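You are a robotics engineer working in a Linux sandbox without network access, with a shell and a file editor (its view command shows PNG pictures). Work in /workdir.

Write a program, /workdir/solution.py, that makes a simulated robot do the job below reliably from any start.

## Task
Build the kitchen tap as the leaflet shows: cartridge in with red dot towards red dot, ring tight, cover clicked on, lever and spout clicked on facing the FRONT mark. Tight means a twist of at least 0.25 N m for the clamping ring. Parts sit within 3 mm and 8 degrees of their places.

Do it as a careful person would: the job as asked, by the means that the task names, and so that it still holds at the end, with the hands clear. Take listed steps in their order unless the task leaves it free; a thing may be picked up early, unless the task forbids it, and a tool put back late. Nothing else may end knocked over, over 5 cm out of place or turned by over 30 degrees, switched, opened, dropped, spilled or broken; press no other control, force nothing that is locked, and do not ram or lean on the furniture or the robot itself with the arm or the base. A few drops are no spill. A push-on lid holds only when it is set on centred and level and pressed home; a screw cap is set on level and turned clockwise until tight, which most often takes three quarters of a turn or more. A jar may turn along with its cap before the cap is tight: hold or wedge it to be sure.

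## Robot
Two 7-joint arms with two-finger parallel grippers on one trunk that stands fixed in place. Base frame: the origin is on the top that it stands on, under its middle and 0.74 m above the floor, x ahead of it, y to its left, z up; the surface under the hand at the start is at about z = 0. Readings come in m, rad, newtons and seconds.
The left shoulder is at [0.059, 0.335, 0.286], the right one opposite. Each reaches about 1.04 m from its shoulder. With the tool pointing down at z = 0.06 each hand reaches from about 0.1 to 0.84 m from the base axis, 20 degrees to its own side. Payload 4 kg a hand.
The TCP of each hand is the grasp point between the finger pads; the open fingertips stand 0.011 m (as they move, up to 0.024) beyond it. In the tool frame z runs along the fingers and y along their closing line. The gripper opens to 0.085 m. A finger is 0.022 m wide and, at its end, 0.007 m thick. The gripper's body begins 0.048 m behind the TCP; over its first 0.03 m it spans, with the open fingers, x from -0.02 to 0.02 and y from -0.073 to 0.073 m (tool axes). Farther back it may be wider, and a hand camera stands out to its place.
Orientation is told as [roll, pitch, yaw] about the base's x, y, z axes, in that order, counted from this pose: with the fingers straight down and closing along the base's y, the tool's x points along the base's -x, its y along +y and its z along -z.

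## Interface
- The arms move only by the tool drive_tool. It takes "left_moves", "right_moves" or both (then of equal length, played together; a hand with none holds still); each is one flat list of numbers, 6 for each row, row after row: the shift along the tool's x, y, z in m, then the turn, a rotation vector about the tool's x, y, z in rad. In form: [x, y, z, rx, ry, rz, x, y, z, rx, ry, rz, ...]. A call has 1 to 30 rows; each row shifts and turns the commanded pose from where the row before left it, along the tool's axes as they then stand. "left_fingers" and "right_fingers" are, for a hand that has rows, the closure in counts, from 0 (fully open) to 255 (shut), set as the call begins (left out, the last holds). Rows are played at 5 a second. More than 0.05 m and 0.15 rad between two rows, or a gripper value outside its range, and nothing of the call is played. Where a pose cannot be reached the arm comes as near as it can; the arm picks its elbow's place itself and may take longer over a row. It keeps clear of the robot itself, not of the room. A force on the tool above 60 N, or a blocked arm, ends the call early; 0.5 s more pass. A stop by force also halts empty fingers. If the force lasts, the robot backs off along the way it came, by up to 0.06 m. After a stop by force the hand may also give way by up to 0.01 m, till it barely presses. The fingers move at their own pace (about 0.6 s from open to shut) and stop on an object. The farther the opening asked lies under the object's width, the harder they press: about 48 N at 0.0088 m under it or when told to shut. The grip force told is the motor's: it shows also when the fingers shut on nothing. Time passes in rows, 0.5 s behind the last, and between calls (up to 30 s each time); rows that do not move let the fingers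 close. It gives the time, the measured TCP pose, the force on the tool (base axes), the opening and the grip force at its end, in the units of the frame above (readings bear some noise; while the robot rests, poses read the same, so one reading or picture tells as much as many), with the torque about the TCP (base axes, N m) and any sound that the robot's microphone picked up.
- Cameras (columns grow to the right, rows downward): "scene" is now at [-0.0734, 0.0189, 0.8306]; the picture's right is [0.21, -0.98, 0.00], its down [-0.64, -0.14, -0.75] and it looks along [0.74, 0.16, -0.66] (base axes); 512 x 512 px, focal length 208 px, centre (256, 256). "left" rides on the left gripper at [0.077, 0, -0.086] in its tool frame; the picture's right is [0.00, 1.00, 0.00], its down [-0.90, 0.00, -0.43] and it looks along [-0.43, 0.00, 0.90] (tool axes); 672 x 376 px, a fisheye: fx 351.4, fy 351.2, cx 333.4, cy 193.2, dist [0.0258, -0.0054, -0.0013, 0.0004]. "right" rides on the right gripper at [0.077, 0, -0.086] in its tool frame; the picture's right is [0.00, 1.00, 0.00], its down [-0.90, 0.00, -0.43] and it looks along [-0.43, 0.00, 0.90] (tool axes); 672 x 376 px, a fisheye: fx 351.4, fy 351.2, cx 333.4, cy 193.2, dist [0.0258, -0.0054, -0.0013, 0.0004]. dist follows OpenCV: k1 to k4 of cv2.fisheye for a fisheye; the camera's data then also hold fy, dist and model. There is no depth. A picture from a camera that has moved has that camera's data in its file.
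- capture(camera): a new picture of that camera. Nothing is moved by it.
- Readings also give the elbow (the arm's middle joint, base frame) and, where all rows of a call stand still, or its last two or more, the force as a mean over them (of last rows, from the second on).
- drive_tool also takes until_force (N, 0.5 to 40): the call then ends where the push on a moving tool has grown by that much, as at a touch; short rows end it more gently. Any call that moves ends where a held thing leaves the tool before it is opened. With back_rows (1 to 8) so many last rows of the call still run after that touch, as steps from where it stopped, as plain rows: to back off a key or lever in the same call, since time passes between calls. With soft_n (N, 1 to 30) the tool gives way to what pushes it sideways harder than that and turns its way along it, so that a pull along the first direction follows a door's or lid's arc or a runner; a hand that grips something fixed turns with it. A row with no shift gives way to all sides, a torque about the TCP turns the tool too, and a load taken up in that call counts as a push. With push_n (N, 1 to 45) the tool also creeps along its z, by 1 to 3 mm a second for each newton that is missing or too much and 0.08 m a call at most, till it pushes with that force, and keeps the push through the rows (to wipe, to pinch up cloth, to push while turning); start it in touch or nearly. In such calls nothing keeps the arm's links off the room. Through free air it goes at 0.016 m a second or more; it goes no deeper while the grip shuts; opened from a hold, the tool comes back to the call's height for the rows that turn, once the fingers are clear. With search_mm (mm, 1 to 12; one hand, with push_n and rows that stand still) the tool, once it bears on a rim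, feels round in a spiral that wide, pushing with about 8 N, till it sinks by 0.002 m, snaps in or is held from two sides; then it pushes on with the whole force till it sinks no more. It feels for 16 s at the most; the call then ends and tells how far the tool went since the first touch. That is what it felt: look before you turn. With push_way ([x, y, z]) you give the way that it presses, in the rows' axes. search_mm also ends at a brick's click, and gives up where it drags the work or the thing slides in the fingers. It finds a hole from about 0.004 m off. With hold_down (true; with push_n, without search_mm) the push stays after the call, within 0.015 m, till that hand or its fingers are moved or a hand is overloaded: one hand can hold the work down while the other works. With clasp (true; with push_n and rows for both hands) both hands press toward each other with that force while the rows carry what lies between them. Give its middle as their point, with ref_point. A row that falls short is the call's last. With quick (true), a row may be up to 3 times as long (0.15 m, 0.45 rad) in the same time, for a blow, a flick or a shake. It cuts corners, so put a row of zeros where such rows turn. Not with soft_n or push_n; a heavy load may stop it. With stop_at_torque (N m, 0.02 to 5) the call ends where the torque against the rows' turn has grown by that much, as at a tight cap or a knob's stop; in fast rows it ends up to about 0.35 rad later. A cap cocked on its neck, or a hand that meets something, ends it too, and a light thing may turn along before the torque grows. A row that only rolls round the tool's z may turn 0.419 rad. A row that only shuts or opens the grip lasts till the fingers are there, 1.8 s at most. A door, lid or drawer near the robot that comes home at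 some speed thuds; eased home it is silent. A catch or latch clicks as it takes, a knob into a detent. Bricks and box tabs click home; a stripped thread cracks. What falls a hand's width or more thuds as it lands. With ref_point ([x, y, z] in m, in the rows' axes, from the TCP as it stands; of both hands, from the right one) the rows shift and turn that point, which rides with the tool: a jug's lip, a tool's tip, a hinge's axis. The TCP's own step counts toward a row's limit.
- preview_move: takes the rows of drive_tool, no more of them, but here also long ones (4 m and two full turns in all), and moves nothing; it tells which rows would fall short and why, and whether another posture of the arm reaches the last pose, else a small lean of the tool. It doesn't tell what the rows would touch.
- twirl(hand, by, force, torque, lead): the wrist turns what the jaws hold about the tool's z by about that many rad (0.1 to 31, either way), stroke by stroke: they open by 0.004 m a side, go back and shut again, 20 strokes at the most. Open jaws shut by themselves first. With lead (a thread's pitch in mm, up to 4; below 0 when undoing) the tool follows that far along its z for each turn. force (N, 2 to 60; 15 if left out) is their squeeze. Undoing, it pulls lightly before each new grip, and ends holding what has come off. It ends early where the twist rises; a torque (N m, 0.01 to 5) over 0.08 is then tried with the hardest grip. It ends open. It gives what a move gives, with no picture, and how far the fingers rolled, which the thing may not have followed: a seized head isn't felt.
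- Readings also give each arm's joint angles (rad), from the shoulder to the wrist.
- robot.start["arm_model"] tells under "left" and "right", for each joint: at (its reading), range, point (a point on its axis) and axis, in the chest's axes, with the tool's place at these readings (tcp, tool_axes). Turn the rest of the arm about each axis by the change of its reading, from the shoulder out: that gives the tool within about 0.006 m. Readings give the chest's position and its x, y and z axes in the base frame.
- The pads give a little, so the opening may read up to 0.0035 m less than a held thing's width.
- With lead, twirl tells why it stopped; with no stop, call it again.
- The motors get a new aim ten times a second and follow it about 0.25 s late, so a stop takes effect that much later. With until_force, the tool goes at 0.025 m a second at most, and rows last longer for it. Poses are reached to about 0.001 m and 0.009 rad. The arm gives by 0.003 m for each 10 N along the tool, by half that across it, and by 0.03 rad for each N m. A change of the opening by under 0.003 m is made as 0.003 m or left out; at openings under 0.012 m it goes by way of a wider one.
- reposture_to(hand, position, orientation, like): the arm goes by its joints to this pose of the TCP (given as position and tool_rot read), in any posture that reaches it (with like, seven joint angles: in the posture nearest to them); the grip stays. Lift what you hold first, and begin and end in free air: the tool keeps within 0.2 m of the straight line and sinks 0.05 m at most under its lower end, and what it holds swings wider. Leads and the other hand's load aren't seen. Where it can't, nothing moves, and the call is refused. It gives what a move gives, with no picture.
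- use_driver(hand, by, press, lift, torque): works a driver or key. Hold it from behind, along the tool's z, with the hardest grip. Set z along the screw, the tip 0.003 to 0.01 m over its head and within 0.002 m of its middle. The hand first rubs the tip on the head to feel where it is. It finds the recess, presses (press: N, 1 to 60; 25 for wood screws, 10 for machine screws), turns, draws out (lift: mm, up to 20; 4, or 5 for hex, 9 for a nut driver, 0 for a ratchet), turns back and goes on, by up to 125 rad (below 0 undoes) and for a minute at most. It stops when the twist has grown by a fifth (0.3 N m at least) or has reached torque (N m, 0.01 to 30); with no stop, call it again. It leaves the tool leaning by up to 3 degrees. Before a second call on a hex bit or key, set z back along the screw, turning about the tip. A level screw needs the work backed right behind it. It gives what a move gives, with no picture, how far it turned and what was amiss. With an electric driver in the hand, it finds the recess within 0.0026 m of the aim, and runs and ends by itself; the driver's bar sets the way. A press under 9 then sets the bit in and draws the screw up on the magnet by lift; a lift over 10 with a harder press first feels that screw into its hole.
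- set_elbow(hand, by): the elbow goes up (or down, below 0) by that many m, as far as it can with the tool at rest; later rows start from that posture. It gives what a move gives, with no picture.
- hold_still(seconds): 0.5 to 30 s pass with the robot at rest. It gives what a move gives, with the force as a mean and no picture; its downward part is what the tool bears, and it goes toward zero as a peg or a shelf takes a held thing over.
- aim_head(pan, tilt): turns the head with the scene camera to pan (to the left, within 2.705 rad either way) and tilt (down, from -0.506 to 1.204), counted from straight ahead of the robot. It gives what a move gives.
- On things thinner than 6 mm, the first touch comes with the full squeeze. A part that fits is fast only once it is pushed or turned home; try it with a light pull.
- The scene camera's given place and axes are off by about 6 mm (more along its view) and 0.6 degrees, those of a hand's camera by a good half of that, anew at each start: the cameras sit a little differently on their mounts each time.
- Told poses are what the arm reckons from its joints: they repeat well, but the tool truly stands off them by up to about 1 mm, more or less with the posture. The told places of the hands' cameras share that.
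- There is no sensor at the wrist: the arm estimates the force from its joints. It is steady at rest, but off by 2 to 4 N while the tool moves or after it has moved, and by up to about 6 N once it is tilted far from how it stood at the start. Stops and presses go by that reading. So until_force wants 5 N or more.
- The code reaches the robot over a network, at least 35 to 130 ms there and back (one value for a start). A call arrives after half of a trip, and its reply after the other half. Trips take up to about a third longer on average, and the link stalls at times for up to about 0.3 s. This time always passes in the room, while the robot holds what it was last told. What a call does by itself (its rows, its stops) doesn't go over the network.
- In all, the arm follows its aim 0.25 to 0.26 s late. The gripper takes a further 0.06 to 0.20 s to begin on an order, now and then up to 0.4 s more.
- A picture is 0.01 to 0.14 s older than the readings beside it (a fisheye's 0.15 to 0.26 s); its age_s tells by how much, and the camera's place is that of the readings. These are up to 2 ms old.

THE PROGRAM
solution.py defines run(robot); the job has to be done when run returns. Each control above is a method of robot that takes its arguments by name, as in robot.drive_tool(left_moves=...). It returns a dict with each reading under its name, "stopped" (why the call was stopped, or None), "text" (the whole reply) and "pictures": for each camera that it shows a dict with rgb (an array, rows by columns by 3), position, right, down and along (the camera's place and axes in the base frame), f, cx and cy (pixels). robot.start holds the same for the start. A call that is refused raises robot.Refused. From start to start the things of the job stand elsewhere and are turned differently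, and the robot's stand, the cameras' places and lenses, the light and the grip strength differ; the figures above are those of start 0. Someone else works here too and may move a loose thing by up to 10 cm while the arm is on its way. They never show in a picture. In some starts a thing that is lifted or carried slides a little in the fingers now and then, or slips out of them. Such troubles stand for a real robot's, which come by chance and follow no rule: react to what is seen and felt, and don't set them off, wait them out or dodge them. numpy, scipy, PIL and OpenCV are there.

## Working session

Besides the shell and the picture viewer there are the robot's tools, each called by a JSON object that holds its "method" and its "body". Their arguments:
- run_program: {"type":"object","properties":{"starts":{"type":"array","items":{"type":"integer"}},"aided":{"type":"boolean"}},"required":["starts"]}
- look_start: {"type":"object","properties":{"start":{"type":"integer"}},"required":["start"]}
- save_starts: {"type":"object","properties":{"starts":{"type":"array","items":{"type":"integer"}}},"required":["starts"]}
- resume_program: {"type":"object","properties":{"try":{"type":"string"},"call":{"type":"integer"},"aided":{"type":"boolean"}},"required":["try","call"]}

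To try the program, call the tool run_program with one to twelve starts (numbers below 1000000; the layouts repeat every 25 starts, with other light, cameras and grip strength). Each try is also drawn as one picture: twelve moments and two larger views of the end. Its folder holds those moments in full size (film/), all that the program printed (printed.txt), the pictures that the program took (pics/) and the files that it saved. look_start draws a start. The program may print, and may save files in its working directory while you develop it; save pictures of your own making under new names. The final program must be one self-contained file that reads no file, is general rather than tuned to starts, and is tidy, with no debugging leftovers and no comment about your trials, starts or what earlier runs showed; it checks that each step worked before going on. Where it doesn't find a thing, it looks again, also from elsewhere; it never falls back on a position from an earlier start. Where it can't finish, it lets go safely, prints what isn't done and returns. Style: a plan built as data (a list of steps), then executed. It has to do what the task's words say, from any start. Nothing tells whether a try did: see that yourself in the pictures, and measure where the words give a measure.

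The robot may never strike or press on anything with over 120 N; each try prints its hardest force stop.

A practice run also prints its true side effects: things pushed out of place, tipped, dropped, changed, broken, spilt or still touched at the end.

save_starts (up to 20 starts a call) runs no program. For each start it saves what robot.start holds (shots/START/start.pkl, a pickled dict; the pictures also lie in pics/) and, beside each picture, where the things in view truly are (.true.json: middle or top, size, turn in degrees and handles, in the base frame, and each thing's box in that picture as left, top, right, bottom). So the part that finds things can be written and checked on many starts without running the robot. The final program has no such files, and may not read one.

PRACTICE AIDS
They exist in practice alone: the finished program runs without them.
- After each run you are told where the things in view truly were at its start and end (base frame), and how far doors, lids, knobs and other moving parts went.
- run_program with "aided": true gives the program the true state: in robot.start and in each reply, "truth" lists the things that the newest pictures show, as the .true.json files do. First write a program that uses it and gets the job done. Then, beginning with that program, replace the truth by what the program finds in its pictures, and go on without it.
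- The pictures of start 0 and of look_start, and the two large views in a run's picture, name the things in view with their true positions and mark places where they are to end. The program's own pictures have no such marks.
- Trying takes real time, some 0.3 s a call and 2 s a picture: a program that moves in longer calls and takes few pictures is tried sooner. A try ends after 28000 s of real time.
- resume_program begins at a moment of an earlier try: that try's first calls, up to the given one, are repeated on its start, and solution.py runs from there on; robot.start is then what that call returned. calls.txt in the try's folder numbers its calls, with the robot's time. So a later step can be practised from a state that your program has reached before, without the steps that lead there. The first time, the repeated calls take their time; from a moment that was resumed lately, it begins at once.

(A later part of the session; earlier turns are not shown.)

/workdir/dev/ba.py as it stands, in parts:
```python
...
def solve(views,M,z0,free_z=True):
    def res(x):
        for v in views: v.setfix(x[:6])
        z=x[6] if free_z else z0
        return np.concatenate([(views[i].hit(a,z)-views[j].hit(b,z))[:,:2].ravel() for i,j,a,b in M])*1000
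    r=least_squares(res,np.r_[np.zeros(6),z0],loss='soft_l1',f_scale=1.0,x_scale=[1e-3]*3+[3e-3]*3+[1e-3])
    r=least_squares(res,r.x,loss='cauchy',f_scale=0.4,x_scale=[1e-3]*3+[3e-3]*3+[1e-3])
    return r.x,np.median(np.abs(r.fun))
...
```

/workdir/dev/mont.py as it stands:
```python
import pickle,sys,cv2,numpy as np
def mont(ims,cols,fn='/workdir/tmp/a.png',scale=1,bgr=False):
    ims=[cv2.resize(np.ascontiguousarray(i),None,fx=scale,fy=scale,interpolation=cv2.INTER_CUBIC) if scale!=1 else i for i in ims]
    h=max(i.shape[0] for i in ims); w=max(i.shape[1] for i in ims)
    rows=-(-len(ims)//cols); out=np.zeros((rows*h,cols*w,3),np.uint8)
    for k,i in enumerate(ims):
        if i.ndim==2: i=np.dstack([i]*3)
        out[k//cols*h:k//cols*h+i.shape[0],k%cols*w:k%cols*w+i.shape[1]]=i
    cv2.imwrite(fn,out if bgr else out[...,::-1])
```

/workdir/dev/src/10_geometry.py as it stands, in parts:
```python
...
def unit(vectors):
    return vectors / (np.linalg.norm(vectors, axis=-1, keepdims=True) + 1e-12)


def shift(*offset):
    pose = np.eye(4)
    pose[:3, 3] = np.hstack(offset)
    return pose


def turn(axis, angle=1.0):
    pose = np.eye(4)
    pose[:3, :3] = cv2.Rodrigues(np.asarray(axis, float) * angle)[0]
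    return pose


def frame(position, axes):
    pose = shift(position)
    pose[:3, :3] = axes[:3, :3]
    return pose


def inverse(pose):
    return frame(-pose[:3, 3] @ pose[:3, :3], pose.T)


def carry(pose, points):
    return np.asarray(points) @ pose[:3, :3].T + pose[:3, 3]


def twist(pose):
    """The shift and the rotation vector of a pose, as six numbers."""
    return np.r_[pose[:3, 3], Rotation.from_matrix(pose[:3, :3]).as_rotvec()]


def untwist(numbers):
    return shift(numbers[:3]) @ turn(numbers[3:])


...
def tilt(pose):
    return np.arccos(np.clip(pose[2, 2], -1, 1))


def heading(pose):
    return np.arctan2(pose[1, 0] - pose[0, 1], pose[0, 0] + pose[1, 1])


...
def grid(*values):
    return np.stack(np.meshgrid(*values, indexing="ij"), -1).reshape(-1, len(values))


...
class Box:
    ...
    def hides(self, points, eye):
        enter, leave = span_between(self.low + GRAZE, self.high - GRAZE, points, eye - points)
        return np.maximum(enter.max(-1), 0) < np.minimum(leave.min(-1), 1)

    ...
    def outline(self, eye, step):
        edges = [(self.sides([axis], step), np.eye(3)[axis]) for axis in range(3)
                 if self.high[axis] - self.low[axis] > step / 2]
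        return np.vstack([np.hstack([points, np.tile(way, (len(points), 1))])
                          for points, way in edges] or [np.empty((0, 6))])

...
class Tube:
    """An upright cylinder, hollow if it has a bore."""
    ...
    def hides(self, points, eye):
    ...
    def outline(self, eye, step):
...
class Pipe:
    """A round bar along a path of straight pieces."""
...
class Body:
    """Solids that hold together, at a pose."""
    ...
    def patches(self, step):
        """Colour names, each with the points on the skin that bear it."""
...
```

View /workdir/tmp/a.png

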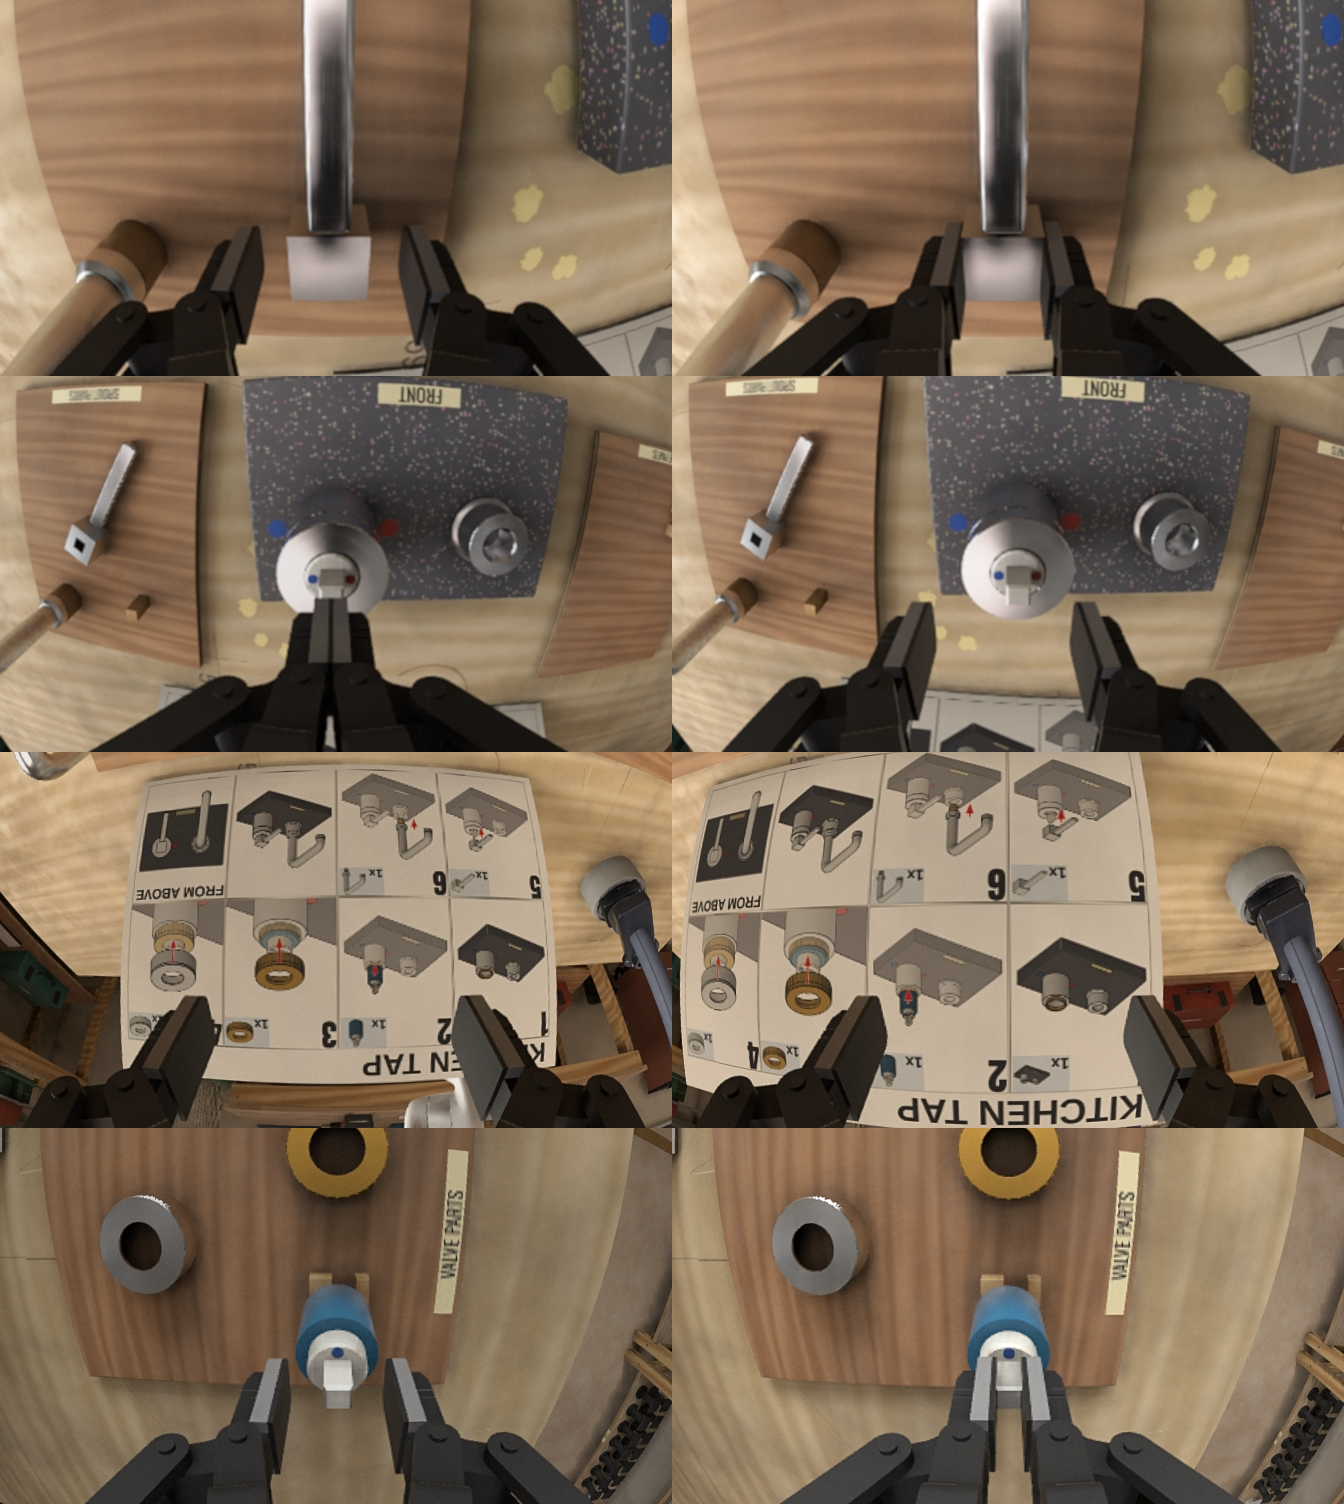

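```bash
cd /workdir/dev/src
cat > 20_things.py <<'E'


# ---------------------------------------------------------------------------- the things
# Sizes of solids are in millimetres. On the slab, x runs from the socket to the tap's body and
# -y points to the FRONT mark. A part's origin is the middle of its foot, with z up when fitted.

SLAB_TOP, BOARD_TOP = 36 * MM, 9 * MM
BODY_AT, SOCKET_AT = (52, 20), (-48, 20)

SLAB = Body(
    Box((-105, 105), (-75, 75), (0, 36), "dark"),
    Box((-25, 25), (-70, -58), (36, 36.2), "label"),
    Tube(6, (36, 36.2), "red", at=(16, 20)),
    Tube(6, (36, 36.2), "blue", at=(88, 20)),
    Tube(26, (36, 85), at=BODY_AT, bore=18),
    Tube(20, (85, 94), "brass", at=BODY_AT, bore=18),
    Tube(20, (36, 66), at=SOCKET_AT, bore=10.5))

BOARD = Body(
    Box((-95, 95), (-125, 125), (0, 9), "teak"),
    Box((-40, 40), (-119, -107), (9, 9.2), "label"))
RAILS = Body(Box((-66, -18), (-44, -38), (9, 18)), Box((-66, -18), (-72, -66), (9, 18)))
PEGS = Body(Box((-50, -40), (50, 60), (9, 35)), Tube(15, (9, 35), at=(45, 70), bore=11))

LEAFLET = Body(
    Box((-210, 210), (-96, 96), (0, 3)),
    Body(Box((-210, 210), (0, 300), (-2, 0)), pose=shift(0, -0.07, 0.003) @ turn(X, 60 * DEG)))

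CARTRIDGE = Body(
    Tube(17.5, (0, 46), "blue"),
    Tube(12, (46, 56), "grey"),
    Box((-5, 5), (-5, 5), (56, 72), "grey"),
    Tube(2.5, (56, 56.3), "red", at=(-8.5, 0)),
    Tube(2.5, (56, 56.3), "blue", at=(8.5, 0)),
    Tube(2, (-5, 0), at=(-9, -8)),
    Tube(2, (-5, 0), at=(9, -8)))

RING = Body(Tube(23, (0, 14), "brass", bore=20), Tube(23, (12, 14), "brass", bore=12.6))
COVER = Body(Tube(26, (0, 18), "grey", bore=23.5), Tube(26, (16, 18), "grey", bore=12.8))

LEVER = Body(
    Box((-13, 13), (-13, 13), (0, 23), "grey"),
    Box((-6.5, 6.5), (-90, -13), (17, 23), "grey"),
    Box((-5.3, 5.3), (-5.3, 5.3), (-0.2, 0)))

BEND = [(25 * (1 - np.cos(angle)), 108 + 25 * np.sin(angle))
        for angle in np.linspace(0, np.pi / 2, 5)]
SPOUT = Body(
    Tube(10, (0, 26), "brass"),
    Tube(15, (26, 38)),
    Pipe(10.5, [(0, 0, 38)] + [(0, -out, up) for out, up in BEND]
         + [(0, out - 127, up) for out, up in BEND[::-1]] + [(0, -127, 93)], "grey"))


def finger_reach(gap):
    """How far the fingertips stand beyond the TCP at an opening."""
    return np.sqrt(0.05715 ** 2 - (gap / 2 - 0.0052) ** 2) - 0.0323


def gripper(gap):
    """The hand in the tool's frame."""
    tip, half = finger_reach(gap) / MM, gap / 2 / MM
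    fingers = [Box(x, sorted(side * np.array(y)), z) for side in (-1, 1) for x, y, z in (
        ((-11, 11), (half, half + 8), (tip - 37.5, tip)),
        ((-13, 13), (half + 1, half + 14), (tip - 44, tip - 19)),
        ((-20, 20), (half * 0.7, half + 27), (-60, tip - 40)),
        ((-20, 20), (0, 63 + half * 0.28), (-90, -52)))]
    return Body(*fingers, Box((-20, 20), (-40, 40), (-100, -48)))


WRIST = Body(
    Tube(38, (-150, -85)),
    Tube(47, (-330, -150)),
    Box((20, 101), (-18, 18), (-135, -81)),
    Box((30, 84), (-50, 50), (-175, -130)))
E
cat > 30_vision.py <<'E'


# ---------------------------------------------------------------------------- pictures

def ramp(values, low, high):
    return np.clip((values - low) / (high - low), 0, 1)


def likeness(colour, rgb):
    """How much white-balanced pixels look like a named colour, from 0 to 1."""
    red, green, blue = np.moveaxis(np.log(rgb + 6), -1, 0)
    warm, ruddy = red - blue, red - green
    if colour == "blue":
        return ramp(-warm, 0.25, 0.6)
    if colour == "red":
        return ramp(ruddy, 0.4, 0.75) * ramp(green - blue, 0.45, 0.25)
    if colour == "brass":
        return ramp(green - blue, 0.5, 0.8)
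    if colour == "teak":
        return ramp(ruddy, 0.18, 0.3) * ramp(ruddy, 0.75, 0.55)
    if colour == "label":
        return ramp(green, 4.5, 4.9) * ramp(ruddy, 0.25, 0.15)
    neutral = ramp(np.hypot(warm, ruddy), 0.42, 0.2)
    return neutral * ramp(green, 5.1, 4.8) if colour == "dark" else neutral


@dataclass
class Camera:
    """What has been learnt about a camera: its true seat on the mount and its colour cast."""
    mount: np.ndarray = field(default_factory=lambda: np.eye(4))
    balance: np.ndarray = field(default_factory=lambda: np.ones(3, np.float32))
    calibrated: bool = False


class View:
    """One picture, with the camera's place and the robot's parts that block its sight."""

    def __init__(self, picture, camera, blinds):
        self.picture, self.camera, self.blinds = picture, camera, blinds
        left, _, right = np.linalg.svd(np.array([picture[k] for k in ("right", "down", "along")]).T)
        self.told = frame(picture["position"], left @ right)
        self.focal = np.array([picture["f"], picture.get("fy", picture["f"])])
        self.middle = np.array([picture["cx"], picture["cy"]])
        self.lens = picture.get("dist")
        self.image = cv2.GaussianBlur(np.asarray(picture["rgb"], np.float32), (0, 0), 0.6)
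        self.size = np.array(self.image.shape[1::-1])
        self.layers = {}

    @property
    def pose(self):
        return self.told @ self.camera.mount

    @property
    def eye(self):
        return self.pose[:3, 3]

    def bulge(self, angle):
        return np.polyval([*self.lens[::-1], 1], angle ** 2)

    def project(self, points):
        local = carry(inverse(self.pose), points)
        if self.lens is None:
            scale = 1 / np.maximum(local[..., 2], 1e-6)
        else:
            out = np.hypot(local[..., 0], local[..., 1]) + 1e-12
            angle = np.arctan2(out, local[..., 2])
            scale = angle * self.bulge(angle) / out
        return local[..., :2] * scale[..., None] * self.focal + self.middle

    def on_level(self, pixels, height):
        """Where the rays of fisheye pixels meet a level plane."""
        flat = (pixels - self.middle) / self.focal
        angle = out = np.linalg.norm(flat, axis=-1, keepdims=True)
        for _ in range(4):
            angle = out / self.bulge(angle)
        rays = np.c_[unit(flat) * np.sin(angle), np.cos(angle)] @ self.pose[:3, :3].T
        return self.eye + rays * (height - self.eye[2]) / rays[:, 2:]

    def sample(self, pixels):
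        maps = pixels.reshape(len(pixels), -1, 2).astype(np.float32)
        rgb = cv2.remap(self.image, maps, None, cv2.INTER_LINEAR, borderMode=cv2.BORDER_REPLICATE)
        return rgb.reshape(*pixels.shape[:-1], 3) * self.camera.balance

    def frames(self, pixels):
        return ((pixels > 4) & (pixels < self.size - 5)).all(-1)

    def sees(self, points, bodies=()):
        seen = self.frames(self.project(points))
        for body in (*bodies, *self.blinds):
            seen[seen] = ~body.hides(points[seen], self.eye)
        return seen

    def pixel_size(self, point):
        return np.linalg.norm(point - self.eye) / self.focal[0]

    def trace(self, lines, reach):
        """Finds the picture's edge beside each outline point.

        Gives the pixels' direction across the outline, how far off the edge lies, and how
        clear it is from 0 to 1.
        """
        pixels = self.project(lines[:, :3])
        along = unit(self.project(lines[:, :3] + 1e-4 * lines[:, 3:]) - pixels)
        across = along[:, ::-1] * (1, -1)
        steps = np.arange(-reach - 1, reach + 1.1, 0.5)
        strip = self.sample(pixels[:, None, None] + across[:, None, None] * steps[:, None, None]
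                            + along[:, None, None] * np.array([[-1.5], [0], [1.5]]))
        profile = strip.mean(2)
        slope = np.linalg.norm(profile[:, 2:] - profile[:, :-2], axis=-1)
        askew = np.linalg.norm(strip[:, 2:-2, 2] - strip[:, 2:-2, 0], axis=-1) / 3
        before, here, after = slope[:, :-2], slope[:, 1:-1], slope[:, 2:]
        clear = (here >= before) * (here > after) * here ** 2 / (here ** 2 + 4 * askew ** 2 + 16)
        merit = clear * here ** 0.3 * np.exp(-(steps[2:-2] / reach) ** 2)
        best = np.arange(len(lines)), merit.argmax(1)
        finer = (after - before)[best] / np.maximum((2 * here - before - after)[best], 1e-3) / 4
        return across, steps[2:-2][best[1]] + np.clip(finer, -0.25, 0.25), clear[best]


def level_grid(centre, count, cell, height):
    steps = np.arange(-count, count + 1) * cell
    return grid(centre[0] + steps, centre[1] + steps, [height]).reshape(len(steps), -1, 3)


def visible_outline(body, view, others, spacing=3):
    lines = body.outline(view.eye, spacing * view.pixel_size(body.pose[:3, 3]))
    return lines[view.sees(lines[:, :3], (body, *others))]


def fit(shape, pose, views, give, others=(), pivot=None, reaches=(7, 5, 3, 2, 1.5)):
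    """Moves a shape from a pose until its outline lies on the pictures' edges.

    give says how readily it shifts along and turns about the axes of the pivot's frame.
    """
    pivot = shift(pose[:3, 3]) if pivot is None else pivot
    moved = np.zeros(6)
    placed = pose
    for reach in reaches:
        slopes, offsets, weights = [], [], []
        for view in views:
            lines = visible_outline(shape.at(placed), view, others)
            if len(lines) < 5:
                continue
            across, offset, clear = view.trace(lines, reach)
            pixels = view.project(lines[:, :3] + 1e-5 * np.vstack([0 * X, pivot[:3, :3].T])[:, None])
            pull = ((pixels[1:] - pixels[0]) * across).sum(-1).T / 1e-5
            lever = carry(inverse(pivot), lines[:, :3]) - moved[:3]
            slopes.append(np.c_[pull, np.cross(lever, pull)] * give)
            offsets.append(offset)
            weights.append(clear)
        if not slopes:
            break
        slope, offset, weight = np.vstack(slopes), np.hstack(offsets), np.hstack(weights)
        step = np.zeros(6)
        for scale in (1.0, 0.5, 0.35, 0.3, 0.3):
            trusted = slope.T * weight / (1 + ((offset - slope @ step) / (scale * reach)) ** 2) / reach
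            step = np.linalg.solve(trusted @ slope + np.eye(6), trusted @ offset - moved / give)
        moved = twist(shift(step[:3] * give[:3]) @ frame(moved[:3], turn(step[3:] * give[3:])
                                                         @ turn(moved[3:])))
        placed = pivot @ untwist(moved) @ inverse(pivot) @ pose
    return placed


def support(body, views, others=()):
    """How well edges and colours in the pictures bear a body out, from 0 to 1."""
    edges, shades = [np.zeros(15)], {}
    for view in views:
        lines = visible_outline(body, view, others)
        if len(lines):
            _, offset, clear = view.trace(lines, 2)
            edges.append(clear * np.exp(-(offset / 1.1) ** 2))
        for colour, points in body.patches(6 * view.pixel_size(body.pose[:3, 3])).items():
            points = points[view.sees(points, (body, *others))]
            if len(points):
                shades.setdefault(colour, []).append(
                    likeness(colour, view.sample(view.project(points))))
    shade = np.mean([np.hstack(values).mean() for values in shades.values()]) if shades else 1
    return np.hstack(edges).mean(), shade
E
cat > ../lib.py <<'E'
import sys,glob,pickle,json,time; sys.path.insert(0,'/workdir/dev')
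for _f in sorted(glob.glob('/workdir/dev/src/*.py')): exec(compile(open(_f).read(),_f,'exec'))
from mont import mont
np.set_printoptions(precision=2,suppress=True,linewidth=170)
def overlay(view,bodies,centre=None,half=60,scale=4,others=True,spacing=3):
    im=np.asarray(view.picture['rgb'])
    if centre is None: x0=y0=0; crop=im
    else:
        u=view.project(np.asarray(centre,float)); x0=int(np.clip(u[0]-half,0,im.shape[1]-2*half)); y0=int(np.clip(u[1]-half,0,im.shape[0]-2*half)); crop=im[y0:y0+2*half,x0:x0+2*half]
    out=cv2.resize(np.ascontiguousarray(crop),None,fx=scale,fy=scale,interpolation=cv2.INTER_CUBIC)
    for k,b in enumerate(bodies):
        L=visible_outline(b,view,[o for o in bodies if o is not b] if others else [],spacing)
        for p in view.project(L[:,:3]):
            cv2.circle(out,(int(((p[0]-x0+.5)*scale-.5)*16),int(((p[1]-y0+.5)*scale-.5)*16)),int(16*max(.6,scale/4)),[(0,255,0),(255,0,255),(0,255,255),(255,0,0)][k%4],-1,cv2.LINE_AA,4)
    return out
def tpose(t,name):
    x=t[name]; c=np.array(x['centre']); a=x['yaw']*DEG; P=shift(c)@turn(Z,a)
    off={'tap slab':(0,0,-.047),'tap cartridge':(0,0,-.0335),'clamping ring':(0,0,-.007),'tap cover':(0,0,-.009),'tap lever':(0,.0385,-.0115),'tap spout':(0,.062,-.072)}.get(name)
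    if off is None: off=(0,0,-c[2])
    if name in('tap spout','tap lever'): P=P@turn(X,x['tilt']*DEG)
    return P@shift(off)
def pstr(P): 
    return f"({P[0,3]*1e3:.1f},{P[1,3]*1e3:.1f},{P[2,3]*1e3:.1f}) yaw {heading(P)/DEG:.1f} tilt {tilt(P)/DEG:.1f}"
E
cd /workdir; cat > tmp/t1.py <<'E'
exec(open('/workdir/dev/lib.py').read())
S=pickle.load(open('runs/008_start41/shots.pkl','rb')); fx=pickle.load(open('tmp/fx41.pkl','rb')); print(fx)
cams={h:Camera(untwist(np.array(fx[h][:6]))) for h in ('left','right')}
V=[View(s['pic'],cams[s['cam']],[gripper(.085).at(frame(*s['pose']))]) for s in S]
T={}
for s in S: T.update({x['name']:x for x in s['truth']})
G=np.r_[[5*MM]*3,[5*DEG]*3]
ims=[]; PO={}
for name,shape,idx,half in (('tap cartridge',CARTRIDGE,range(0,5),80),('clamping ring',RING,range(5,10),80),('tap cover',COVER,range(10,15),80),('tap lever',LEVER,range(25,29),160)):
    vs=[V[i] for i in idx]; t0=time.time(); P0=tpose(T,name); P=fit(shape,P0,vs,G); t1=time.time(); print(name,pstr(P0),pstr(P),np.array(support(shape.at(P),vs)),t1-t0,time.time()-t1); PO[name]=P
    ims+=[overlay(v,[shape.at(P)],carry(P,(0,-.03*(half>100),.02)),half,400/2/half) for v in vs[:4]]
mont(ims,4)
E
python tmp/t1.py
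```

```text
{'left': array([ 0.  ,  0.  ,  0.  , -0.  , -0.  , -0.01]), 'right': array([-0.  ,  0.  ,  0.  ,  0.  , -0.  , -0.01])}
tap cartridge (518.0,-305.0,18.5) yaw 95.0 tilt 0.0 (517.5,-305.4,14.7) yaw 94.7 tilt 0.7 [0.54 0.58] 0.10867118835449219 0.0351407527923584
clamping ring (511.0,-221.0,9.0) yaw 95.0 tilt 0.0 (510.6,-221.2,9.0) yaw 95.0 tilt 0.4 [0.52 0.67] 0.11536931991577148 0.02440667152404785
tap cover (415.0,-271.0,9.0) yaw 95.0 tilt 0.0 (414.5,-271.3,8.7) yaw 95.0 tilt 1.7 [0.51 0.69] 0.1299285888671875 0.027344465255737305
tap lever (401.3,202.4,18.9) yaw 85.0 tilt 2.0 (400.4,201.7,18.2) yaw 85.5 tilt 2.4 [0.52 0.68] 0.08638334274291992 0.014343738555908203
```

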